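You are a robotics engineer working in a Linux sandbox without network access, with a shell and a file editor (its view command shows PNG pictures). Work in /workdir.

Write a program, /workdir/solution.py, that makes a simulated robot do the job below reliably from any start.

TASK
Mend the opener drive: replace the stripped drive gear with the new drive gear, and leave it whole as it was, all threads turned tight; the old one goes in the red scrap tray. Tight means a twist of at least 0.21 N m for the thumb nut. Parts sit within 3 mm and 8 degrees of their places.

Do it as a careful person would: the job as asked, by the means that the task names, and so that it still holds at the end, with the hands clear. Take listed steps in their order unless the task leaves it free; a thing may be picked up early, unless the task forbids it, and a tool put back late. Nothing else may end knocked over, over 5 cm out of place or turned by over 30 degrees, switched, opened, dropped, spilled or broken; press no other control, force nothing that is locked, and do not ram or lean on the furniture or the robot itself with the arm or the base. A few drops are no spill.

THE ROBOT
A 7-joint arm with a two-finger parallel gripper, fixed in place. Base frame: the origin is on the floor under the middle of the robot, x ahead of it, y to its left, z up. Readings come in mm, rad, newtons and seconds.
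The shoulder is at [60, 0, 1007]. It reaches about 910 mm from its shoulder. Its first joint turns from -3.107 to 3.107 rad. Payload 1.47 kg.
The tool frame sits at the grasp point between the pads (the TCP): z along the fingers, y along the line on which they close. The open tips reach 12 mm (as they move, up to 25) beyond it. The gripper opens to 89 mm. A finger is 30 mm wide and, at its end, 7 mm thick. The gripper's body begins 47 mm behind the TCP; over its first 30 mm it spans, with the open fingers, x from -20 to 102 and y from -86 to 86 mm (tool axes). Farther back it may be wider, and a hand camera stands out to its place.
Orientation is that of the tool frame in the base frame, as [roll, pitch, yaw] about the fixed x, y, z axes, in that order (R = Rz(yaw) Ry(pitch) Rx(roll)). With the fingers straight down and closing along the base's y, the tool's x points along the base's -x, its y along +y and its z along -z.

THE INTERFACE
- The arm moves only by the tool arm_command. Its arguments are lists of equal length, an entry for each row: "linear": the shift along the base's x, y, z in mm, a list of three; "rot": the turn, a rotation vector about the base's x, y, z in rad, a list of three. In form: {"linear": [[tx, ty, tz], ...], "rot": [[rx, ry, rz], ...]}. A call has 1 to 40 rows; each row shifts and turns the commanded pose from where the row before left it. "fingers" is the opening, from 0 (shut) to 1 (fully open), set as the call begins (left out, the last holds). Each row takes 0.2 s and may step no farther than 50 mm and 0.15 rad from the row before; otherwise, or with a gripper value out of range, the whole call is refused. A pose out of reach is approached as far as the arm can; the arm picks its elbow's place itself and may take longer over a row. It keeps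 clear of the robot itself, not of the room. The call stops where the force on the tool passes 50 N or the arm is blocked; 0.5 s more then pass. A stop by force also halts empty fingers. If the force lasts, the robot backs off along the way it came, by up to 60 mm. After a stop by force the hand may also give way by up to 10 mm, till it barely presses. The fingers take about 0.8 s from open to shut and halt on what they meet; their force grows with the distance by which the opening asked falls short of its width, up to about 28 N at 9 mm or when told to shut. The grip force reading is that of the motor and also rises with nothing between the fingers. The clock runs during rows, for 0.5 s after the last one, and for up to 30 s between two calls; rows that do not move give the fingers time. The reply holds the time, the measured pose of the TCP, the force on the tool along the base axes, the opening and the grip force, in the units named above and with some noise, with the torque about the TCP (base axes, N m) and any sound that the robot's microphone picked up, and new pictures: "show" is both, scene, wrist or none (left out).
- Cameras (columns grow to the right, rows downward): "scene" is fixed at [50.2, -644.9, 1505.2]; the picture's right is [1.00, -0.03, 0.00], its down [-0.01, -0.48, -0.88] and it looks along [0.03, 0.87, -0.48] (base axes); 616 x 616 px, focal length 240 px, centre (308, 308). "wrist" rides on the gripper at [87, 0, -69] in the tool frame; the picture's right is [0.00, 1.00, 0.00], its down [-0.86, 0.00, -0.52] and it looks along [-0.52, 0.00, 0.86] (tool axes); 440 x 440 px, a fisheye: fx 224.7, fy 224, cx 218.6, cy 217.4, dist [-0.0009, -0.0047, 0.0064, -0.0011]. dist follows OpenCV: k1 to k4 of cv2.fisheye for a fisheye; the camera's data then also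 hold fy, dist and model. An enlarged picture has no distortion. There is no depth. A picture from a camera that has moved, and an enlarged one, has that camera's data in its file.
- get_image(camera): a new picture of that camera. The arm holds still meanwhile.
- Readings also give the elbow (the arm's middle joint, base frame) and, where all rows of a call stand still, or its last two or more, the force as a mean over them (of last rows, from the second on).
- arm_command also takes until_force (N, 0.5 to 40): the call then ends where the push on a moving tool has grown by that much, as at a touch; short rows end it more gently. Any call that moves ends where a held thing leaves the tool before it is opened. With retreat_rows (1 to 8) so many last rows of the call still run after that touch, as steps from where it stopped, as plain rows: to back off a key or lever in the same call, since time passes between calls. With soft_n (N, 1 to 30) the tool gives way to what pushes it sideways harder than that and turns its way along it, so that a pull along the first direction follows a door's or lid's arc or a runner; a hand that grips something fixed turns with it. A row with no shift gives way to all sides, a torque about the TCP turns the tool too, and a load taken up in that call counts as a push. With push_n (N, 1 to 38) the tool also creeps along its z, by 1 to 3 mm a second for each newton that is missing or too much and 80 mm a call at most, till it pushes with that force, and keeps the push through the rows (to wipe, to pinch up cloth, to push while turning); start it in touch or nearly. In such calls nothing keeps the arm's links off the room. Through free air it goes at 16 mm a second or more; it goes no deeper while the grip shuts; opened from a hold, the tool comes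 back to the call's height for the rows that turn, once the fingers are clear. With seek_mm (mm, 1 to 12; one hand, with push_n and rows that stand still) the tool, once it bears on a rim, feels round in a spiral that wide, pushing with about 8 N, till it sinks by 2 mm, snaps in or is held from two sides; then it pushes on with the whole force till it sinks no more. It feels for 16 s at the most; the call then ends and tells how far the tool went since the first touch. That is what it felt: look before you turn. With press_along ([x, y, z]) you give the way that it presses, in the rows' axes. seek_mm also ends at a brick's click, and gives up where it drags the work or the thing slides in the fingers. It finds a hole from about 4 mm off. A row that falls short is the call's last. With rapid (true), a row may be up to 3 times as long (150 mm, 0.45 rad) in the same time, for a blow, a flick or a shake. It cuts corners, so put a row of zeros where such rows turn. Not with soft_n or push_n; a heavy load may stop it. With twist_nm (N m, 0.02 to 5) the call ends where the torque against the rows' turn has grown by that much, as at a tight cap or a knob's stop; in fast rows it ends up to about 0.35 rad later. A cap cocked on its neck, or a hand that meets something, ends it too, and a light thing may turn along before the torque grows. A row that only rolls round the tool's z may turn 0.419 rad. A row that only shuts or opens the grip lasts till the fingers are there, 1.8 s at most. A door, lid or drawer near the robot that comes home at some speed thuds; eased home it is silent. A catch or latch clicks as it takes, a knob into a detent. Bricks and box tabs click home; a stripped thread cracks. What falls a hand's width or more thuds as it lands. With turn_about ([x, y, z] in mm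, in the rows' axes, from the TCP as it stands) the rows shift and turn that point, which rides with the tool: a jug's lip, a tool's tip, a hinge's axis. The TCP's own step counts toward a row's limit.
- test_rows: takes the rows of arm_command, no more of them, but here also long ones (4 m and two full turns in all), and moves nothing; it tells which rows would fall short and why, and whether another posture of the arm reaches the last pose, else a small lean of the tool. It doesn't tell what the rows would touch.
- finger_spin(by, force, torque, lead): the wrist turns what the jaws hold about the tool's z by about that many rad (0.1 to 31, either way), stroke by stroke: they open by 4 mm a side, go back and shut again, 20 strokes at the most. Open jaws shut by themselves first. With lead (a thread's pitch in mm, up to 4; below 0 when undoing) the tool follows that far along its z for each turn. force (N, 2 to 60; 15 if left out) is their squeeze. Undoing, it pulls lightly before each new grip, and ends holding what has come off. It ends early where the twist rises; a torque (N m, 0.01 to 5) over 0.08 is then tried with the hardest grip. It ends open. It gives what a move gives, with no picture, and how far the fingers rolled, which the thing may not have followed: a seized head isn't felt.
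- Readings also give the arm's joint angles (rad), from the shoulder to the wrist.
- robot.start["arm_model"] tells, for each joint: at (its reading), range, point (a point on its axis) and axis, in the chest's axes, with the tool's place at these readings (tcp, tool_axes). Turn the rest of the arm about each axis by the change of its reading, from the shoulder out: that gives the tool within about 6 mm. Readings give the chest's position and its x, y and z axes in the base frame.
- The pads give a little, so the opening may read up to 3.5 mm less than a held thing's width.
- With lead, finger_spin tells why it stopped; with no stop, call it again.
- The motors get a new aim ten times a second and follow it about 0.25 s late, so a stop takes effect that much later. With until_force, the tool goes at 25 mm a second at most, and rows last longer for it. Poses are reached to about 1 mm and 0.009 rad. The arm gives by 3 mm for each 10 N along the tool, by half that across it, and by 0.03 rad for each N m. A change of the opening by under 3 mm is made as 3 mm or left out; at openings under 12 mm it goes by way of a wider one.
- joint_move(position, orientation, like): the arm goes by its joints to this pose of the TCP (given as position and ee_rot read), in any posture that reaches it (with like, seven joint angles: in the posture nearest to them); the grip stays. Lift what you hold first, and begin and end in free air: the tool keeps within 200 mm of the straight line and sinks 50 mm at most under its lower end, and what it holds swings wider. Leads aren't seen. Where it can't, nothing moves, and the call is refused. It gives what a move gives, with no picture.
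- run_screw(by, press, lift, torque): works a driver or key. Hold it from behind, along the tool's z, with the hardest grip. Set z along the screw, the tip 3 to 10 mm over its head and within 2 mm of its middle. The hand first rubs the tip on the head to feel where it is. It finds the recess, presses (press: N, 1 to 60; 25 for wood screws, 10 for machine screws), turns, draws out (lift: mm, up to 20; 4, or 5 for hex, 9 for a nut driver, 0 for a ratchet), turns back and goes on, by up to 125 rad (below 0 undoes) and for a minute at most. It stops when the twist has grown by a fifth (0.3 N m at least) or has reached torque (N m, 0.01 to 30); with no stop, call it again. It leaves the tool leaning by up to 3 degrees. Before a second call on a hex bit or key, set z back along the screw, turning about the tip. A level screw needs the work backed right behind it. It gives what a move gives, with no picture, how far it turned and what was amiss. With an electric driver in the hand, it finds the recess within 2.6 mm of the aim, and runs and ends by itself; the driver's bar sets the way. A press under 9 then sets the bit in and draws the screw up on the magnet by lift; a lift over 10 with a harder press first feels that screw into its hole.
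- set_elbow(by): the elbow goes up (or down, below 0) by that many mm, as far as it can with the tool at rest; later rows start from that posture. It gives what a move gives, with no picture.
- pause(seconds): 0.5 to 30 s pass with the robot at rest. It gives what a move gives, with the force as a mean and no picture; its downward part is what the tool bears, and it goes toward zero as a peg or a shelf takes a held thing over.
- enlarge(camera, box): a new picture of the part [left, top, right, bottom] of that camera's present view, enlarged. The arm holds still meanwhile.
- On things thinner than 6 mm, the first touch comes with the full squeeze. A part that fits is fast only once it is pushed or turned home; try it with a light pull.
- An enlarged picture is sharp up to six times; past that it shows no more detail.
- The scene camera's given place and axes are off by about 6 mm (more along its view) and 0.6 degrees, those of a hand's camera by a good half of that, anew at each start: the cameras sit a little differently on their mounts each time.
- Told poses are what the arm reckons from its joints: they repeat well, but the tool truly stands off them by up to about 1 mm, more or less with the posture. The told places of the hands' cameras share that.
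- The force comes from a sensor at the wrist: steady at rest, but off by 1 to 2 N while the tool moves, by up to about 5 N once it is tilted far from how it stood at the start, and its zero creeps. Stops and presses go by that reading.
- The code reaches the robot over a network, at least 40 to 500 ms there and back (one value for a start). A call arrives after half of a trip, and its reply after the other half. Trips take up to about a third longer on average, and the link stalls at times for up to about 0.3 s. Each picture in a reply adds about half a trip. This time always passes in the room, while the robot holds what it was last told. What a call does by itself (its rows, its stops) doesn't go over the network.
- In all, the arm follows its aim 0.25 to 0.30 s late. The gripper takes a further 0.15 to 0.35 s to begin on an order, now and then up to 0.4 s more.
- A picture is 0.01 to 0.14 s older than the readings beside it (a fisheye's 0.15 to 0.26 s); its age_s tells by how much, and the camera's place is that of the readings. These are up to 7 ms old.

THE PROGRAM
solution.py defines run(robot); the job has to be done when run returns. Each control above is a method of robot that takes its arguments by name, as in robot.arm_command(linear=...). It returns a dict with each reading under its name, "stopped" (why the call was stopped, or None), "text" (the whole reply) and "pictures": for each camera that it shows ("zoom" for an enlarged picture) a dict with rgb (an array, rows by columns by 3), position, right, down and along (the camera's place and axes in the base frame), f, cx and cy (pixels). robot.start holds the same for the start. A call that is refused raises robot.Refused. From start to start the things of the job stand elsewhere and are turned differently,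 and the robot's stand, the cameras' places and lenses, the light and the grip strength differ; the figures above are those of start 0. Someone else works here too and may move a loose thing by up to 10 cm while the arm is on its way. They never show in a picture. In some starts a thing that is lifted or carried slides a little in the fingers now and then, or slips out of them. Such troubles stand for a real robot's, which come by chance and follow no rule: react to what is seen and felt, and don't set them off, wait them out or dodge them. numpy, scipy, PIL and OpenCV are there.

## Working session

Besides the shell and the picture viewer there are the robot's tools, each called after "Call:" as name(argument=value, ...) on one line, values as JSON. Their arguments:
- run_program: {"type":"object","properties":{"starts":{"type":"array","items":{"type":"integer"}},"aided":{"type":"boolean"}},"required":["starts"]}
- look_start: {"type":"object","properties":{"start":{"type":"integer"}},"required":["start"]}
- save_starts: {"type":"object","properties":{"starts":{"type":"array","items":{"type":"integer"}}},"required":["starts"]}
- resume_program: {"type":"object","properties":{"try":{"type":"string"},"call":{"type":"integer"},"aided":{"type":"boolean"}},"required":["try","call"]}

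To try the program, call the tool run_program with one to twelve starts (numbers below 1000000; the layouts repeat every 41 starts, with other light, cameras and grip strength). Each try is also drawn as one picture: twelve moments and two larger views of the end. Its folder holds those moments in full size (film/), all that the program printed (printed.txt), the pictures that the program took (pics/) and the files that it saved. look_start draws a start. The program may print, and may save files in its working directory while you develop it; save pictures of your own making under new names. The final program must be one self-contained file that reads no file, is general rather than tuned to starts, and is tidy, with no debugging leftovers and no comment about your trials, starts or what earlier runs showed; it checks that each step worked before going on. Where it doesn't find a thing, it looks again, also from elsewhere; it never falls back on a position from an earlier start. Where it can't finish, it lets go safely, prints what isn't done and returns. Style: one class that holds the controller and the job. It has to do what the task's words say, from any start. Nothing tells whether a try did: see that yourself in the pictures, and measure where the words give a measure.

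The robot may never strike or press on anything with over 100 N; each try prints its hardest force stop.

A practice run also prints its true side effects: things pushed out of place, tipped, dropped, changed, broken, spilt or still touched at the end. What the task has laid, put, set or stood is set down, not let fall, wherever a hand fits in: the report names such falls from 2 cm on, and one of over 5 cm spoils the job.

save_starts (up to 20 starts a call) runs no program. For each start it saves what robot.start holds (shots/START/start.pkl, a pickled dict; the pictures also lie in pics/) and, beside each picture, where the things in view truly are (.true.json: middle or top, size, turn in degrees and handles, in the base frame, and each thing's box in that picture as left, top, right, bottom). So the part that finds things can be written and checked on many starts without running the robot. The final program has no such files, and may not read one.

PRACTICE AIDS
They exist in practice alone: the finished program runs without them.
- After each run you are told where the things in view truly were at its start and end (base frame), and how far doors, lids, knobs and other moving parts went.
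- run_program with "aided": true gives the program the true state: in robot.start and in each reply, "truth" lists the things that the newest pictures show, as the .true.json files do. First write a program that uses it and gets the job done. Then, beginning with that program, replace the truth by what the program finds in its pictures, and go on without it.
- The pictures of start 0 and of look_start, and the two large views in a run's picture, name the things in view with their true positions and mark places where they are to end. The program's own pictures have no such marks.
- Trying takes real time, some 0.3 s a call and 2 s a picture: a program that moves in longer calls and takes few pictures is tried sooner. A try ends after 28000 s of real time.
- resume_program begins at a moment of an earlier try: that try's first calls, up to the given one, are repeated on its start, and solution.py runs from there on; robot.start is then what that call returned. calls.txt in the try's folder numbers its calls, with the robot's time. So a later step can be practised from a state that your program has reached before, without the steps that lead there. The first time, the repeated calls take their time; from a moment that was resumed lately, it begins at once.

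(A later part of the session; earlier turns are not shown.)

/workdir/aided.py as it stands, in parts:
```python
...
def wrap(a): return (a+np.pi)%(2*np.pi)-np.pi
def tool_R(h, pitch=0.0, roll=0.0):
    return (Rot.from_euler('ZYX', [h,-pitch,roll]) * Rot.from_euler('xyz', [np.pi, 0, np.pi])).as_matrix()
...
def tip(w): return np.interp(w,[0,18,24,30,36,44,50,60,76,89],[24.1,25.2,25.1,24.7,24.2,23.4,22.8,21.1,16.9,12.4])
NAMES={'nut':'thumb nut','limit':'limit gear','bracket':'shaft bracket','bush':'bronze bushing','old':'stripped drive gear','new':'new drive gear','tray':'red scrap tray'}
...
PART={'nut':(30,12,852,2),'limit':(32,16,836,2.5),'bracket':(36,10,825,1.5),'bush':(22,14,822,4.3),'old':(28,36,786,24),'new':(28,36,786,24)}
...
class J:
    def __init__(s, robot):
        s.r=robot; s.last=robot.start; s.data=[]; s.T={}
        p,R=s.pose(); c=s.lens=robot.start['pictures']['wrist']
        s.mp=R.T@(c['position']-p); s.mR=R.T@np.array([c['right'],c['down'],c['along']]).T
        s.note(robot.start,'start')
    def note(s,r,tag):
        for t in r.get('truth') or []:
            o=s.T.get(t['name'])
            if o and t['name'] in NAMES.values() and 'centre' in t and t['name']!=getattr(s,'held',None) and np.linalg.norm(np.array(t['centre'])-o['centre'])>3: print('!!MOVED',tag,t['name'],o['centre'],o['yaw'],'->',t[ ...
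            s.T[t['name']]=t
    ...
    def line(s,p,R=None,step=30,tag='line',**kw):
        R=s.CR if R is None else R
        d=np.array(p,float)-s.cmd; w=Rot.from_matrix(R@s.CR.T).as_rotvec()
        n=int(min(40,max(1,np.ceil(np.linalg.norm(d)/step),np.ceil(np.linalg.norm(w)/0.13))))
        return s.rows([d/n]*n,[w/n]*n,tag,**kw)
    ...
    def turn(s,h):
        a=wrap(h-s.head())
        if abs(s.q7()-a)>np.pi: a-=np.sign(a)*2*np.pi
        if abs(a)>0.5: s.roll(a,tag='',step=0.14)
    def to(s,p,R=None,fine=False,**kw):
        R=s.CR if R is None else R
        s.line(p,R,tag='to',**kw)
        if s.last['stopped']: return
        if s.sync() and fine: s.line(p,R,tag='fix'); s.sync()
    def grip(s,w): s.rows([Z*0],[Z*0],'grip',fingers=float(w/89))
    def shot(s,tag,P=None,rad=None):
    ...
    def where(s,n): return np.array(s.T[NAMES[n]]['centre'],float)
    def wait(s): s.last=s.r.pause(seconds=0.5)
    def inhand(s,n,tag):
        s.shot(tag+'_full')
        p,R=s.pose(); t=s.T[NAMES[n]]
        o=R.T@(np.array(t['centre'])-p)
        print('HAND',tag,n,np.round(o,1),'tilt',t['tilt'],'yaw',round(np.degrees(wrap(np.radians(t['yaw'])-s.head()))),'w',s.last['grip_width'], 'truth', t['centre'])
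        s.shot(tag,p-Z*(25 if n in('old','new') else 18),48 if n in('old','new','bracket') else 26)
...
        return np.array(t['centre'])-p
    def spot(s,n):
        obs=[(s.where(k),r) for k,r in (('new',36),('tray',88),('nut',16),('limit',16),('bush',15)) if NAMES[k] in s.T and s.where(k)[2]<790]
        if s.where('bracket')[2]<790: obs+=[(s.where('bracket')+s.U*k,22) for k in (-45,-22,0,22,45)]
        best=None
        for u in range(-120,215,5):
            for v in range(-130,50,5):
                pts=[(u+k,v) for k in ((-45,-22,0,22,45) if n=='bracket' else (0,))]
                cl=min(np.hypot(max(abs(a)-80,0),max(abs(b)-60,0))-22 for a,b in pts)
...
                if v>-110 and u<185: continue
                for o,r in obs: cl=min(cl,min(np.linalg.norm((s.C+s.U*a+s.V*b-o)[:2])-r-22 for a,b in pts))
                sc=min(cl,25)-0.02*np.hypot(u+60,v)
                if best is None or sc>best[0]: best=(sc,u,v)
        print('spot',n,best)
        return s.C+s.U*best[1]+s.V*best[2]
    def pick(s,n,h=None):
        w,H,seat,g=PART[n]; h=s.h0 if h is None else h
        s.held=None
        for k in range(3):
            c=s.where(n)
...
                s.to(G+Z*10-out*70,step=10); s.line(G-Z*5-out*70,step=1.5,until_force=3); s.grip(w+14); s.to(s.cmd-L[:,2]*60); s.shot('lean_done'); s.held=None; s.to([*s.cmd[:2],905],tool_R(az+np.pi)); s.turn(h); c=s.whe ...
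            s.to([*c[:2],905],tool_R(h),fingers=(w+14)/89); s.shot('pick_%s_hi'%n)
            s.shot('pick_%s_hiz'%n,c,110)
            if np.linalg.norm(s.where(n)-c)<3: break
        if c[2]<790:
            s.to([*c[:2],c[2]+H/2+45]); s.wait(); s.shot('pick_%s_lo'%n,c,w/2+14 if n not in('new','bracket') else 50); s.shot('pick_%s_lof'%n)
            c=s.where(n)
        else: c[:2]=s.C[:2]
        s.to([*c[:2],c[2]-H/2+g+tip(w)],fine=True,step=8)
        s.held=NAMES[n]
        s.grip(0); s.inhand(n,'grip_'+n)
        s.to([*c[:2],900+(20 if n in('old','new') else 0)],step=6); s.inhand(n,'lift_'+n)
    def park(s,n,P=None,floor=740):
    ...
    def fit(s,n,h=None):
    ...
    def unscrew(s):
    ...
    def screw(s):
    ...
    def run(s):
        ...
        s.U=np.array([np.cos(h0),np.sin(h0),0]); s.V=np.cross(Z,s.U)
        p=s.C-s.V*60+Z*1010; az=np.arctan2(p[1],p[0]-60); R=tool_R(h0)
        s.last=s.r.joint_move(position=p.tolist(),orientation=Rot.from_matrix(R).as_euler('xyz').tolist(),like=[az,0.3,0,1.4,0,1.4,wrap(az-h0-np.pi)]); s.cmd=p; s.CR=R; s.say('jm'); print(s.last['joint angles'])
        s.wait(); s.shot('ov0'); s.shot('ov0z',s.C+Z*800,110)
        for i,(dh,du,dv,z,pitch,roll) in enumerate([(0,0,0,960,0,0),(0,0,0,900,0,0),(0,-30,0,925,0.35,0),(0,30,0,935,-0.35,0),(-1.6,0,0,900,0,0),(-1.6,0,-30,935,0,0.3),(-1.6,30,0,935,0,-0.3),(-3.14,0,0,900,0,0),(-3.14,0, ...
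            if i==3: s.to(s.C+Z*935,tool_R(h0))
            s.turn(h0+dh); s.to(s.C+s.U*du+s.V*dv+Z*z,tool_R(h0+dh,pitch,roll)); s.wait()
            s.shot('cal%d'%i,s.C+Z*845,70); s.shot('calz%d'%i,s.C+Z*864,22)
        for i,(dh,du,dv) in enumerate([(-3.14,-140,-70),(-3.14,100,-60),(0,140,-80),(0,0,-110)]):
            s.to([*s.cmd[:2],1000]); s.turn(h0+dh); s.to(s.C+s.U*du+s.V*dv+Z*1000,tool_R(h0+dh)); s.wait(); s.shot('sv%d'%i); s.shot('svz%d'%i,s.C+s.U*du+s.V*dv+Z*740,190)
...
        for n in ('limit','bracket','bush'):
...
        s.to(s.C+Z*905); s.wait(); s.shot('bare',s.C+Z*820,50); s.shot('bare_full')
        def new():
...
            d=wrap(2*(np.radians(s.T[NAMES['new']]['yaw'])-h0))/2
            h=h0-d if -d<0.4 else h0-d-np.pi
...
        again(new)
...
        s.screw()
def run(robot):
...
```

```bash
cd /workdir; for d in runs/017_*; do echo $d; grep -E "^(HAND|!!|FAIL|FITTED|INS|seek|tight|spot)" $d/printed.txt | cut -c1-170; done
```

```text
runs/017_start0
!!MOVED sv0 feeder perch [140.0, 812.0, 771.0] -45.0 -> [170.0, 841.0, 771.0] -45.0 0 time 40.7
!!MOVED sv0 seed fence [107.0, 779.0, 763.0] -45.0 -> [77.0, 749.0, 763.0] -45.0 0 time 40.7
!!MOVED svz0 feeder perch [170.0, 841.0, 771.0] -45.0 -> [140.0, 812.0, 771.0] -45.0 0 time 40.7
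!!MOVED svz0 feeder perch [140.0, 812.0, 771.0] -45.0 -> [170.0, 841.0, 771.0] -45.0 0 time 40.7
!!MOVED svz0 seed fence [77.0, 749.0, 763.0] -45.0 -> [107.0, 779.0, 763.0] -45.0 0 time 40.7
!!MOVED svz0 seed fence [107.0, 779.0, 763.0] -45.0 -> [77.0, 749.0, 763.0] -45.0 0 time 40.7
HAND lift_nut nut [ 4.5  0.  22.8] tilt 2 yaw -167 w 29.2 truth [485.0, 505.0, 883.0]
spot nut (np.float64(22.8), -60, -110)
HAND over_nut nut [ 4.   0.  22.6] tilt 2 yaw -167 w 29.2 truth [365.0, 469.0, 883.0]
HAND low_nut nut [ 3.7  0.4 22.9] tilt 2 yaw -167 w 29.2 truth [365.0, 469.0, 754.0]
HAND grip_limit limit [-0.5  0.4 19.1] tilt 0 yaw 0 w 32.0 truth [488.0, 502.0, 844.0]
HAND lift_limit limit [-0.7 -0.1 18.7] tilt 0 yaw 0 w 32.0 truth [488.0, 501.0, 882.0]
spot limit (np.float64(22.494007182771668), 0, -110)
HAND over_limit limit [-0.4 -0.1 18.1] tilt 0 yaw 6 w 31.5 truth [409.0, 423.0, 882.0]
HAND low_limit limit [-0.7 -0.4 18.4] tilt 0 yaw 6 w 31.5 truth [411.0, 423.0, 759.0]
HAND grip_bracket bracket [ 0.4  0.4 20.2] tilt 0 yaw 0 w 36.0 truth [488.0, 502.0, 830.0]
HAND lift_bracket bracket [ 0.6  0.  20.4] tilt 0 yaw 0 w 36.0 truth [487.0, 502.0, 880.0]
spot bracket (np.float64(20.950308653736684), 110, -110)
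HAND over_bracket bracket [ 0.4  0.5 20.2] tilt 0 yaw 0 w 36.0 truth [488.0, 347.0, 880.0]
HAND low_bracket bracket [-0.4  0.1 21.2] tilt 0 yaw 0 w 36.0 truth [488.0, 346.0, 755.0]
HAND grip_bush bush [ 0.9  0.  22.5] tilt 0 yaw 0 w 22.0 truth [488.0, 502.0, 829.0]
HAND lift_bush bush [ 0.2 -0.1 22. ] tilt 0 yaw 0 w 22.0 truth [488.0, 502.0, 878.0]
spot bush (np.float64(15.620276930339433), 205, -65)
HAND over_bush bush [ 0.7 -0.1 22.3] tilt 0 yaw 0 w 22.0 truth [587.0, 311.0, 878.0]
HAND low_bush bush [ 0.7  0.3 22.9] tilt 0 yaw 0 w 22.0 truth [587.0, 311.0, 756.0]
!!MOVED parked_bush_full new drive gear [592.0, 390.0, 758.0] -156.0 -> [661.0, 416.0, 758.0] -155.0 0 time 292.2
HAND grip_old old [ 0.5  0.  30.6] tilt 0 yaw 0 w 28.0 truth [488.0, 502.0, 804.0]
HAND lift_old old [ 0.6 -0.2 31.1] tilt 0 yaw 0 w 28.0 truth [487.0, 502.0, 889.0]
!!MOVED over_old_full feeder perch [170.0, 841.0, 771.0] -45.0 -> [140.0, 812.0, 771.0] -45.0 0 time 308.3
!!MOVED over_old_full feeder perch [140.0, 812.0, 771.0] -45.0 -> [170.0, 841.0, 771.0] -45.0 0 time 308.3
!!MOVED over_old_full seed fence [77.0, 749.0, 763.0] -45.0 -> [107.0, 779.0, 763.0] -45.0 0 time 308.3
!!MOVED over_old_full seed fence [107.0, 779.0, 763.0] -45.0 -> [77.0, 749.0, 763.0] -45.0 0 time 308.3
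HAND over_old old [ 0.8 -0.8 30.8] tilt 0 yaw 0 w 28.0 truth [312.0, 592.0, 889.0]
!!MOVED over_old feeder perch [170.0, 841.0, 771.0] -45.0 -> [140.0, 812.0, 771.0] -45.0 0 time 308.3
!!MOVED over_old feeder perch [140.0, 812.0, 771.0] -45.0 -> [170.0, 841.0, 771.0] -45.0 0 time 308.3
!!MOVED over_old seed fence [77.0, 749.0, 763.0] -45.0 -> [107.0, 779.0, 763.0] -45.0 0 time 308.3
!!MOVED over_old seed fence [107.0, 779.0, 763.0] -45.0 -> [77.0, 749.0, 763.0] -45.0 0 time 308.3
HAND low_old old [ 0.1 -0.5 30.3] tilt 0 yaw 0 w 28.0 truth [313.0, 591.0, 773.0]
HAND grip_new new [-7.   5.2 50.1] tilt 0 yaw -110 w 0.0 truth [661.0, 416.0, 758.0]
FAIL dropped new
runs/017_start2
!!MOVED sv0 feeder perch [69.0, 741.0, 771.0] -45.0 -> [99.0, 771.0, 771.0] -45.0 0 time 40.9
!!MOVED sv0 seed fence [6.0, 678.0, 763.0] -45.0 -> [36.0, 708.0, 763.0] -45.0 0 time 40.9
!!MOVED sv0 seed fence [36.0, 708.0, 763.0] -45.0 -> [6.0, 678.0, 763.0] -45.0 0 time 40.9
!!MOVED svz0 feeder perch [99.0, 771.0, 771.0] -45.0 -> [69.0, 741.0, 771.0] -45.0 0 time 40.9
!!MOVED svz0 feeder perch [69.0, 741.0, 771.0] -45.0 -> [99.0, 771.0, 771.0] -45.0 0 time 40.9
!!MOVED svz0 seed fence [6.0, 678.0, 763.0] -45.0 -> [36.0, 708.0, 763.0] -45.0 0 time 40.9
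!!MOVED svz0 seed fence [36.0, 708.0, 763.0] -45.0 -> [6.0, 678.0, 763.0] -45.0 0 time 40.9
HAND lift_nut nut [-0.6 -1.  20.6] tilt 0 yaw -1 w 30.1 truth [417.0, 430.0, 885.0]
spot nut (np.float64(22.8), -60, -110)
!!MOVED over_nut_full feeder perch [99.0, 771.0, 771.0] -45.0 -> [69.0, 741.0, 771.0] -45.0 0 time 197.1
!!MOVED over_nut_full seed fence [6.0, 678.0, 763.0] -45.0 -> [36.0, 708.0, 763.0] -45.0 0 time 197.1
!!MOVED over_nut_full feeder perch [69.0, 741.0, 771.0] -45.0 -> [99.0, 771.0, 771.0] -45.0 0 time 197.1
HAND over_nut nut [-0.5 -1.5 20.7] tilt 0 yaw -1 w 30.1 truth [296.0, 394.0, 885.0]
!!MOVED over_nut seed fence [36.0, 708.0, 763.0] -45.0 -> [6.0, 678.0, 763.0] -45.0 0 time 197.1
!!MOVED over_nut feeder perch [99.0, 771.0, 771.0] -45.0 -> [69.0, 741.0, 771.0] -45.0 0 time 197.1
!!MOVED over_nut seed fence [6.0, 678.0, 763.0] -45.0 -> [36.0, 708.0, 763.0] -45.0 0 time 197.1
!!MOVED over_nut feeder perch [69.0, 741.0, 771.0] -45.0 -> [99.0, 771.0, 771.0] -45.0 0 time 197.1
!!MOVED low_nut_full seed fence [36.0, 708.0, 763.0] -45.0 -> [6.0, 678.0, 763.0] -45.0 0 time 198.8
!!MOVED low_nut_full seed fence [6.0, 678.0, 763.0] -45.0 -> [36.0, 708.0, 763.0] -45.0 0 time 198.8
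!!MOVED low_nut_full feeder perch [99.0, 771.0, 771.0] -45.0 -> [69.0, 741.0, 771.0] -45.0 0 time 198.8
!!MOVED low_nut_full feeder perch [69.0, 741.0, 771.0] -45.0 -> [99.0, 771.0, 771.0] -45.0 0 time 198.8
HAND low_nut nut [ -0.6   0.3 100.4] tilt 0 yaw -25 w 0.0 truth [297.0, 395.0, 746.0]
!!MOVED low_nut seed fence [36.0, 708.0, 763.0] -45.0 -> [6.0, 678.0, 763.0] -45.0 0 time 198.8
!!MOVED low_nut seed fence [6.0, 678.0, 763.0] -45.0 -> [36.0, 708.0, 763.0] -45.0 0 time 198.8
!!MOVED low_nut feeder perch [99.0, 771.0, 771.0] -45.0 -> [69.0, 741.0, 771.0] -45.0 0 time 198.8
!!MOVED low_nut feeder perch [69.0, 741.0, 771.0] -45.0 -> [99.0, 771.0, 771.0] -45.0 0 time 198.8
FAIL dropped nut
!!MOVED fail feeder perch [99.0, 771.0, 771.0] -45.0 -> [69.0, 741.0, 771.0] -45.0 0 time 202.9
!!MOVED fail seed fence [36.0, 708.0, 763.0] -45.0 -> [6.0, 678.0, 763.0] -45.0 0 time 202.9
```

```bash
cd /workdir; python3 - <<'E'
s=open('aided.py').read()
s=s.replace("if o and 'centre' in t and t['name']!=","if o and t['name'] in NAMES.values() and 'centre' in t and t['name']!=")
s=s.replace("if np.linalg.norm(o)>45: raise RuntimeError('dropped '+n)","""if np.linalg.norm(o)>45 or s.last['grip_width']<10:
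            s.wait(); s.grip(70); s.to([*s.cmd[:2],905]); s.wait(); s.shot('drop_'+n+'_full'); t=s.T[NAMES[n]]
            s.shot('drop_'+n,np.array(t['centre']),70)
            print('!!DROP',tag,t,'rel',(np.array(t['centre'])-s.C)@np.array([s.U,s.V]).T,'time',s.last['time_s'])
            if t['tilt']>5 or t['foot_top_z'][0]>745: raise RuntimeError('dropped '+n)
            raise Drop()""")
s=s.replace("class J:","class Drop(Exception): pass\nclass J:")
s=s.replace("""        s.unscrew(); s.park('nut')
        for n in ('limit','bracket','bush'): s.pick(n); s.park(n)
        s.pick('old'); s.shot('tray_look'); s.park('old',s.where('tray'),744)
""","""        def again(f):
            for k in range(4):
                try: return f()
                except Drop: pass
        try: s.unscrew(); s.park('nut')
        except Drop: pass
        for n in ('limit','bracket','bush'):
            try: s.pick(n); s.park(n)
            except Drop: pass
        again(lambda:(s.pick('old'), s.shot('tray_look'), s.park('old',s.where('tray'),744)))
""")
a=s.index("        c=s.where('new'); s.to([*c[:2],905]); s.shot('new_look')"); b=s.index("        s.screw()")
s=s[:a]+"""        def new():
            s.turn(h0); s.pick('new'); s.turn(h0)
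            d=wrap(2*(np.radians(s.T[NAMES['new']]['yaw'])-h0))/2
            h=h0-d if -d<0.4 else h0-d-np.pi
            s.to(s.C+Z*s.cmd[2],step=20); s.turn(h); s.fit('new',h); s.turn(h0)
        again(new)
        for n in ('bush','bracket','limit','nut'): again(lambda:(s.pick(n,np.radians(s.T[NAMES[n]]['yaw']) if n=='bracket' else None), s.fit(n)))
"""+s[b:]
s=s.replace("""        s.held=None
        for k in range(3):
            c=s.where(n)
""","""        s.held=None
        for k in range(3):
            c=s.where(n)
            if np.hypot(c[0]-60,c[1])>700:
                az=np.arctan2(c[1],c[0]-60); out=np.array([np.cos(az),np.sin(az),0]); L=tool_R(az+np.pi,-0.35)
                print('LEAN',c)
                s.to([*(c-out*100)[:2],905],tool_R(h0:=s.h0),fingers=(w+14)/89); s.turn(az+np.pi)
                G=c+Z*(g-H/2+8)-L[:,2]*(tip(w)-3)
                s.to(G-L[:,2]*80,L); s.shot('lean_hi'); s.to(G,L,step=8,fine=True); s.shot('lean_lo'); s.held=NAMES[n]; s.grip(0); s.to(G+Z*10,step=5); s.inhand(n,'lean')
                s.to(G+Z*10-out*70,step=10); s.line(G-Z*5-out*70,step=1.5,until_force=3); s.grip(w+14); s.to(s.cmd-L[:,2]*60); s.shot('lean_done'); s.held=None; s.to([*s.cmd[:2],905],tool_R(az+np.pi)); s.turn(h); c=s.where(n)
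""")
s=s.replace("if max(a for a,b in pts)>205: continue","if max(a for a,b in pts)>205 or np.hypot(*((s.C+s.U*u+s.V*v)[:2]-[60,0]))>680: continue")
s=s.replace("(0,160,-40),(0,0,-110)]","(0,140,-80),(0,0,-110)]").replace("[(-3.14,-140,-40),(-3.14,100,-40)","[(-3.14,-140,-70),(-3.14,100,-60)")
open('aided.py','w').write(s)
E
cp aided.py solution.py
```

```text
(no output)
```

Call:
run_program(starts=[0,2,3,4,5,6], aided=true)

```text
start 0: the program ran to its end; ended at 634 s after 507 calls; force stops 0; side effects: none; picture: runs/018_start0/film.png
truly, at the start (base frame, mm): new drive gear middle [592.0, 390.0, 758.0], turned -156.0 degrees; shaft bracket middle [488.0, 502.0, 830.0], turned -45.0 degrees; limit gear middle [488.0, 502.0, 844.0], turned -45.0 degrees; thumb nut middle [488.0, 502.0, 858.0], turned -45.0 degrees; stripped drive gear middle [488.0, 502.0, 804.0], turned -45.0 degrees; scrap top [313.0, 592.0, 744.0], turned -68.0 degrees; red scrap tray middle [313.0, 592.0, 755.0], turned -68.0 degrees
truly, at the end (base frame, mm): new drive gear middle [488.0, 502.0, 804.0], turned 134.0 degrees; shaft bracket middle [487.0, 502.0, 830.0], turned -46.0 degrees; limit gear middle [488.0, 502.0, 844.0], turned -50.0 degrees; thumb nut middle [488.0, 502.0, 858.0], turned -175.0 degrees; stripped drive gear middle [313.0, 592.0, 762.0], turned -45.0 degrees; scrap top [313.0, 592.0, 744.0], turned -68.0 degrees; leaflet middle [588.0, 717.0, 873.0], turned -38.0 degrees; red scrap tray middle [313.0, 592.0, 755.0], turned -68.0 degrees
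8] w 29.5 ff 28.2 q7 2.021  
tight t 602.0 p [488.9, 501.0, 879.8] r [3.141, -0.006, -1.302] F [0.8, 0.8, -0.4] T [0.0, 0.24, 0.19] w 29.5 ff 27.9 q7 2.051  
tight t 603.2 p [489.0, 501.0, 879.6] r [3.14, -0.005, -1.333] F [-0.6, -0.6, 0.6] T [0.0, -0.08, 0.32] w 29.5 ff 28.1 q7 2.079  
tight t 604.5 p [489.0, 500.7, 879.6] r [3.14, -0.003, -1.363] F [-0.4, -0.5, 0.7] T [0.01, 0.12, 0.26] w 29.5 ff 27.9 q7 2.107  
tight t 605.8 p [489.0, 500.7, 879.6] r [3.14, -0.004, -1.393] F [1.3, 0.9, -0.3] T [0.0, 0.21, 0.18] w 30.0 ff 28.1 q7 2.133  
tight t 607.0 p [489.0, 500.7, 879.5] r [3.142, -0.004, -1.428] F [-0.7, -0.9, 0.0] T [0.06, -0.11, 0.22] w 30.0 ff 27.7 q7 2.168  
tight t 608.3 p [489.0, 500.7, 879.5] r [3.141, -0.004, -1.456] F [1.1, 0.5, -0.2] T [0.06, 0.04, 0.17] w 30.0 ff 27.9 q7 2.194  
tight t 609.5 p [489.0, 500.7, 879.4] r [3.14, -0.004, -1.49] F [0.9, 0.6, -0.3] T [0.02, 0.18, 0.16] w 30.0 ff 27.6 q7 2.225  
tight t 610.8 p [489.0, 500.8, 879.4] r [3.14, -0.003, -1.513] F [-0.8, -0.5, 0.2] T [0.02, -0.18, 0.15] w 30.0 ff 27.8 q7 2.246  
tight t 612.1 p [489.0, 500.8, 879.3] r [3.14, -0.004, -1.545] F [-1.1, -1.1, 0.5] T [0.0, -0.01, 0.19] w 30.0 ff 27.9 q7 2.276  
tight t 613.3 p [488.8, 501.0, 879.3] r [-3.136, -0.002, -1.578] F [-0.5, 0.1, 0.2] T [0.02, 0.17, 0.13] w 30.0 ff 27.6 q7 2.309  
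tight t 614.6 p [488.8, 500.8, 879.3] r [-3.137, -0.009, -1.613] F [-0.4, -0.2, 0.4] T [0.0, 0.15, 0.11] w 29.5 ff 27.3 q7 2.346  
tight t 615.9 p [488.8, 500.7, 879.2] r [-3.138, -0.009, -1.637] F [1.2, 0.5, -0.2] T [0.02, 0.14, 0.05] w 29.5 ff 28.2 q7 2.368  
tight t 617.9 p [488.8, 500.5, 879.3] r [-3.14, -0.002, -1.676] F [-0.5, -0.3, 0.0] T [-0.07, 0.16, -0.01] w 29.2 ff 28.1 q7 2.398  
tight t 619.2 p [488.8, 500.5, 879.4] r [-3.14, -0.002, -1.704] F [-0.5, -0.7, -0.1] T [0.02, -0.12, 0.01] w 29.2 ff 28.0 q7 2.424  
tight t 620.4 p [488.9, 500.7, 879.4] r [3.141, -0.002, -1.726] F [-2.5, -0.4, -0.3] T [0.01, 0.18, 0.11] w 29.2 ff 28.1 q7 2.445  
tight t 621.7 p [488.9, 500.6, 879.5] r [3.14, -0.004, -1.759] F [-0.7, -0.4, -0.2] T [0.01, 0.16, 0.2] w 28.8 ff 28.3 q7 2.477  
grip t 623.8 p [489.5, 500.8, 879.6] r [3.14, -0.004, -1.759] F [-0.2, -0.3, -0.3] T [0.04, -0.03, -0.02] w 42.5 ff 0.0 q7 2.477  
to t 624.8 p [488.7, 500.9, 904.9] r [3.14, -0.004, -1.759] F [0.0, 0.0, -0.1] T [0.0, 0.0, -0.01] w 42.5 ff 0.1 q7 2.485  
to t 632.3 p [488.9, 501.4, 904.4] r [3.14, -0.004, 2.358] F [0.3, -0.2, -0.3] T [0.02, 0.05, -0.01] w 42.5 ff 0.0 q7 -1.384

start 2: the program ran to its end; ended at 209 s after 168 calls; force stops 0; side effects: none; picture: runs/018_start2/film.png
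truly, at the start (base frame, mm): new drive gear middle [510.0, 308.0, 758.0], turned -130.0 degrees; shaft bracket middle [417.0, 431.0, 830.0], turned -45.0 degrees; limit gear middle [417.0, 431.0, 844.0], turned -45.0 degrees; thumb nut middle [417.0, 431.0, 858.0], turned -45.0 degrees; stripped drive gear middle [417.0, 431.0, 804.0], turned -45.0 degrees; scrap top [266.0, 560.0, 744.0], turned -19.0 degrees; red scrap tray middle [266.0, 560.0, 755.0], turned -19.0 degrees; seed fence middle [6.0, 678.0, 763.0], turned -45.0 degrees
truly, at the end (base frame, mm): 
3.138, 0.002, 2.731] F [5.7, 2.8, -3.4] T [-0.04, -0.1, -0.03] w 29.4 ff 27.7 q7 -1.827  
test t 179.1 p [418.6, 431.0, 887.8] r [3.14, 0.002, 2.733] F [6.6, 4.1, -6.7] T [-0.04, -0.14, 0.01] w 29.4 ff 27.4 q7 -1.829  
grip t 181.7 p [418.5, 431.0, 887.8] r [3.14, 0.002, 2.739] F [-0.4, 0.2, -0.3] T [-0.02, -0.06, -0.01] w 41.5 ff 0.0 q7 -1.833  
to t 185.2 p [417.0, 431.0, 887.9] r [-3.14, 0.003, -1.105] F [-0.5, 0.4, -0.4] T [-0.07, -0.07, 0.0] w 41.5 ff 0.0 q7 1.834  
fix t 186.1 p [416.9, 431.1, 886.8] r [-3.14, 0.003, -1.105] F [-0.4, 0.3, -0.3] T [-0.04, -0.07, 0.0] w 41.5 ff 0.0 q7 1.834  
grip t 187.9 p [418.0, 431.5, 887.3] r [-3.136, 0.003, -1.105] F [1.9, 2.1, -0.3] T [-0.01, -0.13, -0.01] w 30.1 ff 27.8 q7 1.834  
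roll t 192.1 p [417.8, 431.3, 889.8] r [3.14, 0.0, 2.733] F [0.9, 1.4, -1.4] T [0.01, -0.09, -0.01] w 30.1 ff 28.0 q7 -1.819  
test t 193.3 p [417.2, 431.3, 890.9] r [3.14, 0.0, 2.732] F [-0.2, 0.3, -1.1] T [-0.04, -0.04, -0.01] w 30.1 ff 27.8 q7 -1.815  
to t 194.6 p [417.5, 431.1, 906.0] r [3.14, 0.0, 2.732] F [-0.2, 0.2, -1.1] T [-0.03, -0.04, -0.01] w 30.1 ff 27.9 q7 -1.817  
to t 195.9 p [417.3, 430.9, 905.1] r [3.14, 0.0, 2.358] F [-0.6, 0.3, -1.1] T [-0.04, -0.09, -0.02] w 30.1 ff 28.0 q7 -1.457  
HAND lift_nut nut [ 0.3 -0.2 22.1] tilt 5 yaw 28 w 30.1 truth [417.0, 431.0, 883.0]
spot nut (np.float64(22.8), -60, -110)
to t 198.3 p [296.5, 395.0, 905.5] r [3.141, 0.0, 2.362] F [-0.4, 0.4, -1.2] T [-0.05, -0.05, -0.01] w 30.1 ff 28.0 q7 -1.323  
HAND over_nut nut [-0.3 -1.1 21.5] tilt 5 yaw 28 w 30.1 truth [296.0, 394.0, 884.0]
to t 200.1 p [296.9, 395.4, 846.8] r [3.14, -0.002, 2.36] F [-0.3, 0.4, -0.2] T [-0.05, -0.05, -0.01] w 0.0 ff 22.1 q7 -1.304 stopped in row 5: the held thing left the tool; the commanded pose is now the measured one ['heard: thud']
HAND low_nut nut [ -0.3  -1.6 -37.2] tilt 5 yaw 28 w 0.0 truth [296.0, 394.0, 884.0]
grip t 203.4 p [296.9, 395.4, 846.8] r [3.14, -0.002, 2.36] F [-0.5, 0.4, -0.3] T [-0.05, -0.07, -0.01] w 70.1 ff 0.1 q7 -1.304  
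to t 204.4 p [296.4, 395.1, 904.3] r [3.14, -0.002, 2.362] F [-0.7, 0.0, -0.6] T [-0.01, -0.1, -0.01] w 70.1 ff 0.0 q7 -1.323  
!!DROP low_nut {'name': 'thumb nut', 'centre': [296.0, 394.0, 884.0], 'size': [30.0, 30.0, 12.0], 'yaw': -17.0, 'tilt': 5, 'foot_top_z': [876.0, 891.0]} rel [ -59.39696962 -111.72287143] time 205.6
FAIL dropped nut
to t 209.2 p [296.4, 394.8, 959.8] r [3.14, -0.002, 2.36] F [-0.5, 0.3, -0.3] T [-0.04, -0.07, -0.01] w 70.1 ff 0.1 q7 -1.333

start 3: the program ran to its end; ended at 595 s after 499 calls; force stops 0; side effects: none; picture: runs/018_start3/film.png
truly, at the start (base frame, mm): new drive gear middle [480.0, 197.0, 758.0], turned 42.0 degrees; shaft bracket middle [417.0, 361.0, 830.0], turned -45.0 degrees; limit gear middle [417.0, 361.0, 844.0], turned -45.0 degrees; thumb nut middle [417.0, 361.0, 858.0], turned -45.0 degrees; stripped drive gear middle [417.0, 361.0, 804.0], turned -45.0 degrees; scrap top [208.0, 432.0, 744.0], turned -44.0 degrees
truly, at the end (base frame, mm): new drive gear middle [418.0, 361.0, 804.0], turned -47.0 degrees; shaft bracket middle [417.0, 360.0, 830.0], turned -46.0 degrees; limit gear middle [417.0, 361.0, 844.0], turned -51.0 degrees; thumb nut middle [417.0, 361.0, 858.0], turned 35.0 degrees; stripped drive gear middle [208.0, 432.0, 762.0], turned -45.0 degrees; scrap top [208.0, 432.0, 744.0], turned -44.0 degrees; leaflet middle [530.0, 552.0, 873.0], turned -29.0 degrees; red scrap tray middle [208.0, 432.0, 755.0], turned -44.0 degrees
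, 0.11] w 30.1 ff 27.8 q7 0.712  
tight t 567.8 p [416.0, 360.6, 879.2] r [-3.14, -0.004, 0.072] F [-0.2, 0.5, -0.1] T [-0.1, 0.07, 0.23] w 30.1 ff 27.9 q7 0.749  
tight t 569.0 p [416.3, 360.6, 879.2] r [-3.138, -0.004, 0.04] F [-0.9, 2.3, -0.2] T [0.11, 0.09, 0.15] w 30.1 ff 28.0 q7 0.777  
tight t 570.1 p [416.5, 360.6, 879.3] r [-3.138, -0.003, 0.012] F [0.2, 0.9, -0.4] T [-0.01, 0.07, 0.19] w 29.6 ff 27.5 q7 0.805  
tight t 571.3 p [416.4, 360.6, 879.2] r [-3.137, -0.004, -0.019] F [-0.1, 0.2, 0.1] T [-0.12, 0.02, 0.13] w 29.6 ff 27.8 q7 0.836  
tight t 572.5 p [416.4, 360.6, 879.2] r [-3.136, -0.004, -0.051] F [0.3, 0.2, -0.3] T [0.07, 0.07, 0.13] w 29.6 ff 27.9 q7 0.867  
tight t 573.7 p [416.3, 360.6, 879.2] r [-3.136, -0.003, -0.083] F [0.3, 0.2, 0.0] T [-0.11, 0.06, 0.07] w 29.1 ff 27.6 q7 0.901  
tight t 574.9 p [416.3, 360.6, 879.2] r [-3.138, -0.006, -0.108] F [0.2, -0.2, -0.1] T [0.05, 0.03, 0.01] w 29.1 ff 27.9 q7 0.925  
tight t 576.1 p [416.3, 360.7, 879.2] r [-3.138, -0.005, -0.137] F [0.2, -0.3, -0.5] T [0.11, 0.03, 0.19] w 28.8 ff 27.8 q7 0.955  
tight t 577.3 p [416.2, 360.7, 879.2] r [-3.138, -0.005, -0.166] F [-0.6, -1.0, 0.7] T [-0.08, 0.0, 0.18] w 29.1 ff 27.4 q7 0.983  
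tight t 578.4 p [416.2, 360.8, 879.3] r [-3.142, -0.002, -0.194] F [-0.1, 2.9, -0.2] T [-0.06, 0.12, 0.38] w 29.1 ff 27.2 q7 1.009  
tight t 579.6 p [416.4, 360.7, 879.3] r [-3.14, 0.0, -0.22] F [-1.4, 1.5, 0.9] T [-0.12, 0.22, 0.29] w 29.1 ff 28.1 q7 1.031  
tight t 580.8 p [416.7, 360.7, 879.3] r [-3.138, 0.0, -0.257] F [0.6, 0.5, 0.4] T [-0.15, 0.13, 0.3] w 29.6 ff 28.1 q7 1.066  
tight t 582.0 p [416.4, 360.7, 879.2] r [-3.136, -0.001, -0.284] F [2.5, 2.8, -0.2] T [-0.1, 0.11, 0.29] w 29.6 ff 27.9 q7 1.094  
tight t 583.2 p [416.3, 360.9, 879.3] r [-3.14, -0.009, -0.314] F [1.0, 1.4, -0.3] T [-0.15, 0.14, 0.31] w 29.6 ff 27.7 q7 1.134  
tight t 584.4 p [416.5, 360.9, 879.2] r [3.14, -0.005, -0.343] F [1.8, 2.8, -0.5] T [-0.07, 0.07, 0.29] w 29.6 ff 28.1 q7 1.162  
tight t 585.6 p [416.4, 360.9, 879.2] r [3.14, -0.005, -0.374] F [1.3, 1.7, -0.3] T [-0.03, 0.1, 0.31] w 30.1 ff 28.2 q7 1.19  
grip t 587.0 p [416.5, 360.6, 879.1] r [3.14, -0.005, -0.384] F [0.6, 0.2, -0.3] T [-0.04, 0.09, 0.02] w 41.9 ff 0.0 q7 1.199  
to t 587.7 p [417.2, 361.4, 904.5] r [3.14, -0.005, -0.384] F [0.5, -0.7, -0.7] T [0.09, 0.06, 0.02] w 41.9 ff 0.0 q7 1.196  
to t 593.2 p [417.2, 360.9, 905.5] r [3.14, -0.002, 2.362] F [0.6, 0.0, -0.3] T [0.0, 0.08, 0.02] w 41.9 ff 0.1 q7 -1.511

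start 4: the program ran to its end; ended at 605 s after 499 calls; force stops 0; side effects: none; picture: runs/018_start4/film.png
truly, at the start (base frame, mm): new drive gear middle [505.0, 230.0, 758.0], turned -52.0 degrees; shaft bracket middle [453.0, 396.0, 830.0], turned -45.0 degrees; limit gear middle [453.0, 396.0, 844.0], turned -45.0 degrees; thumb nut middle [453.0, 396.0, 858.0], turned -45.0 degrees; stripped drive gear middle [453.0, 396.0, 804.0], turned -45.0 degrees; scrap top [322.0, 544.0, 744.0], turned -17.0 degrees; red scrap tray middle [322.0, 544.0, 755.0], turned -17.0 degrees
truly, at the end (base frame, mm): new drive gear middle [453.0, 396.0, 804.0], turned -47.0 degrees; shaft bracket middle [453.0, 396.0, 830.0], turned -45.0 degrees; limit gear middle [453.0, 396.0, 844.0], turned -51.0 degrees; thumb nut middle [453.0, 396.0, 858.0], turned -6.0 degrees; stripped drive gear middle [323.0, 544.0, 762.0], turned -45.0 degrees; scrap top [322.0, 544.0, 744.0], turned -17.0 degrees; red scrap tray middle [322.0, 544.0, 755.0], turned -17.0 degrees; leaflet middle [675.0, 688.0, 873.0], turned -58.0 degrees
8] w 30.0 ff 28.1 q7 1.419  
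tight t 575.3 p [452.3, 396.1, 880.2] r [3.14, 0.003, -0.668] F [-1.5, -0.2, -0.5] T [0.08, -0.24, 0.11] w 30.0 ff 28.0 q7 1.452  
tight t 576.5 p [452.3, 396.2, 880.2] r [3.14, 0.003, -0.7] F [-1.1, -0.3, -0.1] T [0.05, -0.11, 0.12] w 29.7 ff 28.5 q7 1.48  
tight t 577.7 p [452.3, 396.2, 880.1] r [3.14, 0.004, -0.732] F [-1.2, -0.3, 0.5] T [-0.17, 0.04, 0.06] w 29.7 ff 28.3 q7 1.511  
tight t 578.9 p [452.2, 396.3, 880.1] r [3.14, 0.004, -0.763] F [-0.4, 0.8, -0.2] T [-0.23, 0.08, 0.02] w 29.7 ff 28.2 q7 1.541  
tight t 580.1 p [452.3, 396.3, 880.1] r [3.14, 0.003, -0.791] F [-1.2, -1.0, 0.7] T [0.0, -0.04, 0.03] w 29.1 ff 28.7 q7 1.567  
tight t 581.3 p [452.1, 396.5, 880.1] r [3.14, 0.003, -0.818] F [-0.2, 0.5, -0.8] T [-0.07, -0.06, 0.14] w 29.1 ff 28.1 q7 1.595  
tight t 582.5 p [452.1, 396.4, 880.1] r [-3.14, 0.005, -0.847] F [1.5, 3.1, -0.2] T [-0.06, 0.04, 0.15] w 28.8 ff 27.5 q7 1.62  
tight t 583.7 p [452.1, 396.4, 880.1] r [-3.14, 0.005, -0.88] F [1.3, 1.7, -0.9] T [-0.02, 0.01, 0.23] w 29.1 ff 28.2 q7 1.653  
tight t 584.9 p [452.1, 396.6, 880.1] r [-3.14, 0.005, -0.906] F [0.4, 1.8, -0.6] T [0.08, -0.27, 0.24] w 29.1 ff 27.7 q7 1.677  
tight t 586.1 p [452.2, 396.3, 880.1] r [-3.138, 0.007, -0.934] F [-0.1, 2.4, -0.7] T [0.1, -0.24, 0.36] w 29.1 ff 27.8 q7 1.703  
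tight t 587.4 p [452.3, 396.2, 880.1] r [-3.14, 0.004, -0.965] F [0.0, 0.5, -0.5] T [0.11, -0.24, 0.29] w 29.7 ff 28.0 q7 1.735  
tight t 588.7 p [452.2, 396.4, 880.1] r [3.142, 0.004, -0.995] F [0.9, 2.1, -0.7] T [-0.04, 0.08, 0.19] w 29.7 ff 27.9 q7 1.765  
tight t 589.9 p [452.3, 396.4, 880.1] r [3.141, 0.003, -1.024] F [-0.1, 0.6, -0.5] T [0.05, -0.28, 0.2] w 29.7 ff 28.4 q7 1.792  
tight t 591.1 p [452.2, 396.6, 880.1] r [-3.141, 0.003, -1.052] F [-0.2, 1.3, -0.6] T [0.05, -0.28, 0.18] w 29.7 ff 27.6 q7 1.819  
tight t 592.3 p [452.4, 396.3, 880.1] r [-3.14, 0.005, -1.087] F [-0.8, -0.2, 0.1] T [-0.1, 0.05, 0.28] w 30.0 ff 28.0 q7 1.852  
tight t 594.3 p [452.3, 396.4, 880.2] r [-3.141, 0.006, -1.115] F [-0.8, -0.1, -0.6] T [-0.1, 0.08, 0.18] w 30.0 ff 28.0 q7 1.878  
grip t 596.3 p [452.9, 395.8, 880.5] r [-3.141, 0.005, -1.124] F [-0.2, 0.4, -0.4] T [-0.06, -0.02, -0.01] w 42.0 ff 0.0 q7 1.885  
to t 597.1 p [452.7, 395.5, 905.2] r [-3.141, 0.005, -1.124] F [-0.8, -0.2, -0.4] T [0.02, -0.13, -0.02] w 42.0 ff 0.0 q7 1.888  
to t 603.5 p [453.5, 396.2, 905.2] r [3.141, 0.002, 2.359] F [-0.6, 0.2, -0.4] T [-0.03, -0.1, -0.01] w 42.0 ff 0.1 q7 -1.45

start 5: the program ran to its end; ended at 745 s after 537 calls; force stops 0; side effects: none; picture: runs/018_start5/film.png
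truly, at the start (base frame, mm): new drive gear middle [587.0, 347.0, 758.0], turned -128.0 degrees; shaft bracket middle [417.0, 431.0, 830.0], turned -45.0 degrees; limit gear middle [417.0, 431.0, 844.0], turned -45.0 degrees; thumb nut middle [417.0, 431.0, 858.0], turned -45.0 degrees; stripped drive gear middle [417.0, 431.0, 804.0], turned -45.0 degrees; scrap top [274.0, 560.0, 744.0], turned -45.0 degrees
truly, at the end (base frame, mm): new drive gear middle [417.0, 431.0, 804.0], turned 134.0 degrees; shaft bracket middle [417.0, 432.0, 830.0], turned -45.0 degrees; limit gear middle [417.0, 432.0, 844.0], turned -18.0 degrees; thumb nut middle [417.0, 431.0, 858.0], turned -6.0 degrees; stripped drive gear middle [274.0, 560.0, 762.0], turned -45.0 degrees; scrap top [274.0, 560.0, 744.0], turned -45.0 degrees; leaflet middle [474.0, 642.0, 873.0], turned -45.0 degrees; red scrap tray middle [274.0, 560.0, 755.0], turned -45.0 degrees
[0.21, -0.08, 0.1] w 30.0 ff 27.9 q7 1.484  
tight t 712.1 p [417.3, 431.0, 880.0] r [3.138, 0.005, -0.666] F [1.1, 0.0, -0.1] T [-0.06, 0.05, 0.05] w 30.0 ff 27.4 q7 1.515  
tight t 713.5 p [417.0, 431.3, 880.1] r [3.138, 0.002, -0.695] F [1.0, 0.2, 0.0] T [0.06, -0.1, 0.1] w 29.7 ff 28.5 q7 1.545  
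tight t 714.9 p [416.8, 431.5, 880.1] r [3.138, 0.004, -0.724] F [0.4, 0.7, 0.1] T [0.14, -0.07, 0.08] w 29.7 ff 28.1 q7 1.573  
tight t 716.3 p [416.9, 431.4, 880.2] r [3.138, 0.003, -0.757] F [-0.8, -1.2, 0.0] T [0.08, -0.03, 0.05] w 29.7 ff 28.2 q7 1.604  
tight t 717.7 p [416.8, 431.4, 880.3] r [3.138, 0.004, -0.784] F [-0.6, -0.4, 0.1] T [0.12, -0.1, 0.04] w 29.2 ff 28.3 q7 1.628  
tight t 719.1 p [416.8, 431.5, 880.4] r [3.138, 0.003, -0.815] F [0.1, -0.2, 0.0] T [0.17, -0.08, 0.14] w 29.2 ff 28.2 q7 1.66  
tight t 720.5 p [416.7, 431.5, 880.5] r [3.138, 0.004, -0.841] F [-0.8, -1.2, -0.1] T [0.09, -0.03, 0.23] w 28.9 ff 28.2 q7 1.684  
tight t 721.9 p [416.7, 431.6, 880.5] r [3.138, 0.004, -0.871] F [-0.3, -0.6, 0.2] T [0.11, -0.09, 0.26] w 29.2 ff 27.4 q7 1.712  
tight t 723.3 p [416.6, 431.7, 880.6] r [3.138, 0.004, -0.899] F [-0.7, -1.2, -0.1] T [-0.01, 0.17, 0.37] w 29.2 ff 27.2 q7 1.738  
tight t 724.7 p [416.6, 431.8, 880.7] r [3.138, 0.003, -0.927] F [0.8, 0.4, -0.1] T [-0.06, 0.28, 0.25] w 29.2 ff 27.8 q7 1.766  
tight t 726.1 p [416.9, 432.1, 880.8] r [3.138, 0.004, -0.958] F [1.1, 0.9, -0.2] T [0.02, 0.04, 0.32] w 29.7 ff 27.8 q7 1.796  
tight t 727.5 p [416.8, 432.2, 880.8] r [3.136, 0.003, -0.988] F [1.1, 1.0, -0.4] T [0.11, -0.12, 0.22] w 29.7 ff 28.0 q7 1.824  
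tight t 728.9 p [416.8, 432.3, 880.9] r [3.136, 0.006, -1.02] F [0.8, 0.3, -0.1] T [-0.01, 0.21, 0.21] w 29.7 ff 28.2 q7 1.854  
tight t 731.0 p [416.9, 432.1, 881.0] r [3.14, 0.0, -1.056] F [-1.0, -0.7, 1.2] T [-0.07, 0.31, 0.08] w 30.0 ff 28.0 q7 1.894  
tight t 732.4 p [417.2, 431.7, 881.0] r [3.138, 0.002, -1.085] F [-1.6, -1.9, 3.5] T [-0.05, 0.07, 0.29] w 30.0 ff 28.0 q7 1.92  
tight t 733.8 p [417.1, 431.8, 880.9] r [3.138, 0.002, -1.114] F [0.6, 0.4, -0.1] T [-0.07, 0.16, 0.22] w 30.0 ff 27.8 q7 1.946  
grip t 735.2 p [417.1, 431.8, 880.9] r [3.138, 0.002, -1.115] F [0.1, -0.1, 0.0] T [0.0, 0.02, -0.01] w 42.1 ff 0.1 q7 1.948  
to t 736.2 p [416.1, 430.9, 904.1] r [3.138, 0.0, -1.115] F [0.1, -0.3, -0.2] T [0.03, 0.03, -0.01] w 42.1 ff 0.0 q7 1.953  
to t 743.1 p [416.3, 431.1, 905.0] r [3.138, 0.003, 2.355] F [0.1, -0.4, 0.1] T [0.04, 0.04, -0.01] w 42.1 ff 0.1 q7 -1.382

start 6: the program ran to its end; ended at 828 s after 525 calls; force stops 0; side effects: none; picture: runs/018_start6/film.png
truly, at the start (base frame, mm): new drive gear middle [635.0, 415.0, 758.0], turned -11.0 degrees; shaft bracket middle [488.0, 502.0, 830.0], turned -45.0 degrees; limit gear middle [488.0, 502.0, 844.0], turned -45.0 degrees; thumb nut middle [488.0, 502.0, 858.0], turned -45.0 degrees; stripped drive gear middle [488.0, 502.0, 804.0], turned -45.0 degrees; scrap top [330.0, 571.0, 744.0], turned -43.0 degrees
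truly, at the end (base frame, mm): new drive gear middle [488.0, 502.0, 804.0], turned -47.0 degrees; shaft bracket middle [488.0, 502.0, 830.0], turned -45.0 degrees; limit gear middle [488.0, 503.0, 844.0], turned -51.0 degrees; thumb nut middle [488.0, 502.0, 858.0], turned -174.0 degrees; stripped drive gear middle [330.0, 572.0, 762.0], turned -45.0 degrees; scrap top [330.0, 571.0, 744.0], turned -43.0 degrees; red scrap tray middle [330.0, 571.0, 755.0], turned -43.0 degrees; leaflet middle [605.0, 753.0, 873.0], turned -52.0 degrees
T [0.0, -0.32, 0.2] w 29.4 ff 28.1 q7 1.99  
tight t 790.4 p [487.7, 502.3, 879.4] r [-3.14, -0.002, -1.302] F [-1.8, 2.1, 0.3] T [-0.06, 0.14, 0.2] w 29.4 ff 27.9 q7 2.021  
tight t 792.0 p [487.8, 501.9, 879.3] r [-3.141, -0.002, -1.335] F [-1.8, 0.0, 0.8] T [-0.06, -0.3, 0.21] w 30.1 ff 27.9 q7 2.051  
tight t 793.5 p [487.8, 502.1, 879.3] r [-3.142, 0.0, -1.367] F [-0.5, 1.2, 0.5] T [-0.12, 0.09, 0.19] w 30.1 ff 28.0 q7 2.08  
tight t 795.0 p [487.8, 502.0, 879.3] r [3.14, 0.0, -1.398] F [-0.5, 0.9, 0.3] T [-0.03, -0.29, 0.17] w 30.1 ff 27.6 q7 2.108  
tight t 796.5 p [487.8, 502.2, 879.3] r [3.14, 0.0, -1.426] F [-0.2, 0.9, 0.4] T [-0.09, 0.06, 0.21] w 30.1 ff 28.0 q7 2.136  
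tight t 798.1 p [487.8, 502.2, 879.2] r [3.14, 0.0, -1.456] F [-1.6, -0.1, 1.0] T [-0.08, -0.15, 0.24] w 30.1 ff 28.1 q7 2.164  
tight t 799.6 p [487.9, 502.3, 879.2] r [3.14, 0.002, -1.487] F [-1.3, 0.3, 0.5] T [-0.06, -0.28, 0.15] w 30.1 ff 28.0 q7 2.192  
tight t 801.2 p [487.9, 502.2, 879.2] r [3.14, 0.002, -1.511] F [-1.1, -0.1, 0.2] T [-0.11, -0.04, 0.2] w 30.1 ff 27.6 q7 2.215  
tight t 802.7 p [487.9, 502.4, 879.2] r [3.139, 0.002, -1.55] F [-1.5, 0.4, 0.8] T [-0.1, -0.16, 0.15] w 29.4 ff 27.8 q7 2.25  
tight t 804.2 p [487.9, 502.4, 879.2] r [3.14, 0.002, -1.574] F [-2.0, -0.5, 1.2] T [-0.07, -0.2, 0.12] w 29.4 ff 27.5 q7 2.274  
tight t 805.8 p [487.9, 502.4, 879.2] r [-3.142, 0.0, -1.608] F [-0.1, 0.9, 0.3] T [-0.05, -0.09, 0.12] w 29.4 ff 28.2 q7 2.306  
tight t 807.3 p [487.9, 502.4, 879.2] r [-3.142, 0.002, -1.637] F [-0.1, 1.2, 0.2] T [-0.02, -0.18, -0.03] w 29.1 ff 27.6 q7 2.335  
tight t 808.9 p [487.9, 502.3, 879.2] r [3.141, 0.002, -1.668] F [-1.4, -0.1, 0.5] T [-0.06, -0.24, 0.03] w 29.1 ff 28.1 q7 2.363  
tight t 810.4 p [487.9, 502.3, 879.2] r [-3.141, 0.002, -1.694] F [0.1, 1.0, 0.3] T [-0.01, -0.21, 0.11] w 29.1 ff 28.4 q7 2.389  
tight t 811.9 p [487.9, 502.4, 879.2] r [-3.141, 0.002, -1.726] F [-0.3, 0.5, 0.2] T [-0.03, 0.07, 0.2] w 28.8 ff 28.1 q7 2.417  
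tight t 814.3 p [488.0, 502.3, 879.2] r [3.14, 0.002, -1.757] F [0.8, 1.6, 0.2] T [-0.03, -0.19, 0.18] w 29.1 ff 27.4 q7 2.447  
grip t 816.6 p [487.7, 501.8, 879.6] r [3.14, 0.0, -1.757] F [-1.1, 0.4, 0.0] T [-0.07, -0.17, -0.02] w 42.5 ff 0.1 q7 2.447  
to t 817.8 p [487.5, 502.1, 903.7] r [3.14, -0.002, -1.759] F [-0.9, 0.5, 0.3] T [-0.08, -0.15, 0.0] w 42.5 ff 0.1 q7 2.457  
to t 825.8 p [488.4, 502.0, 905.3] r [3.14, 0.0, 2.356] F [-0.7, 0.4, 0.5] T [-0.05, -0.11, -0.01] w 42.5 ff 0.1 q7 -1.403
```

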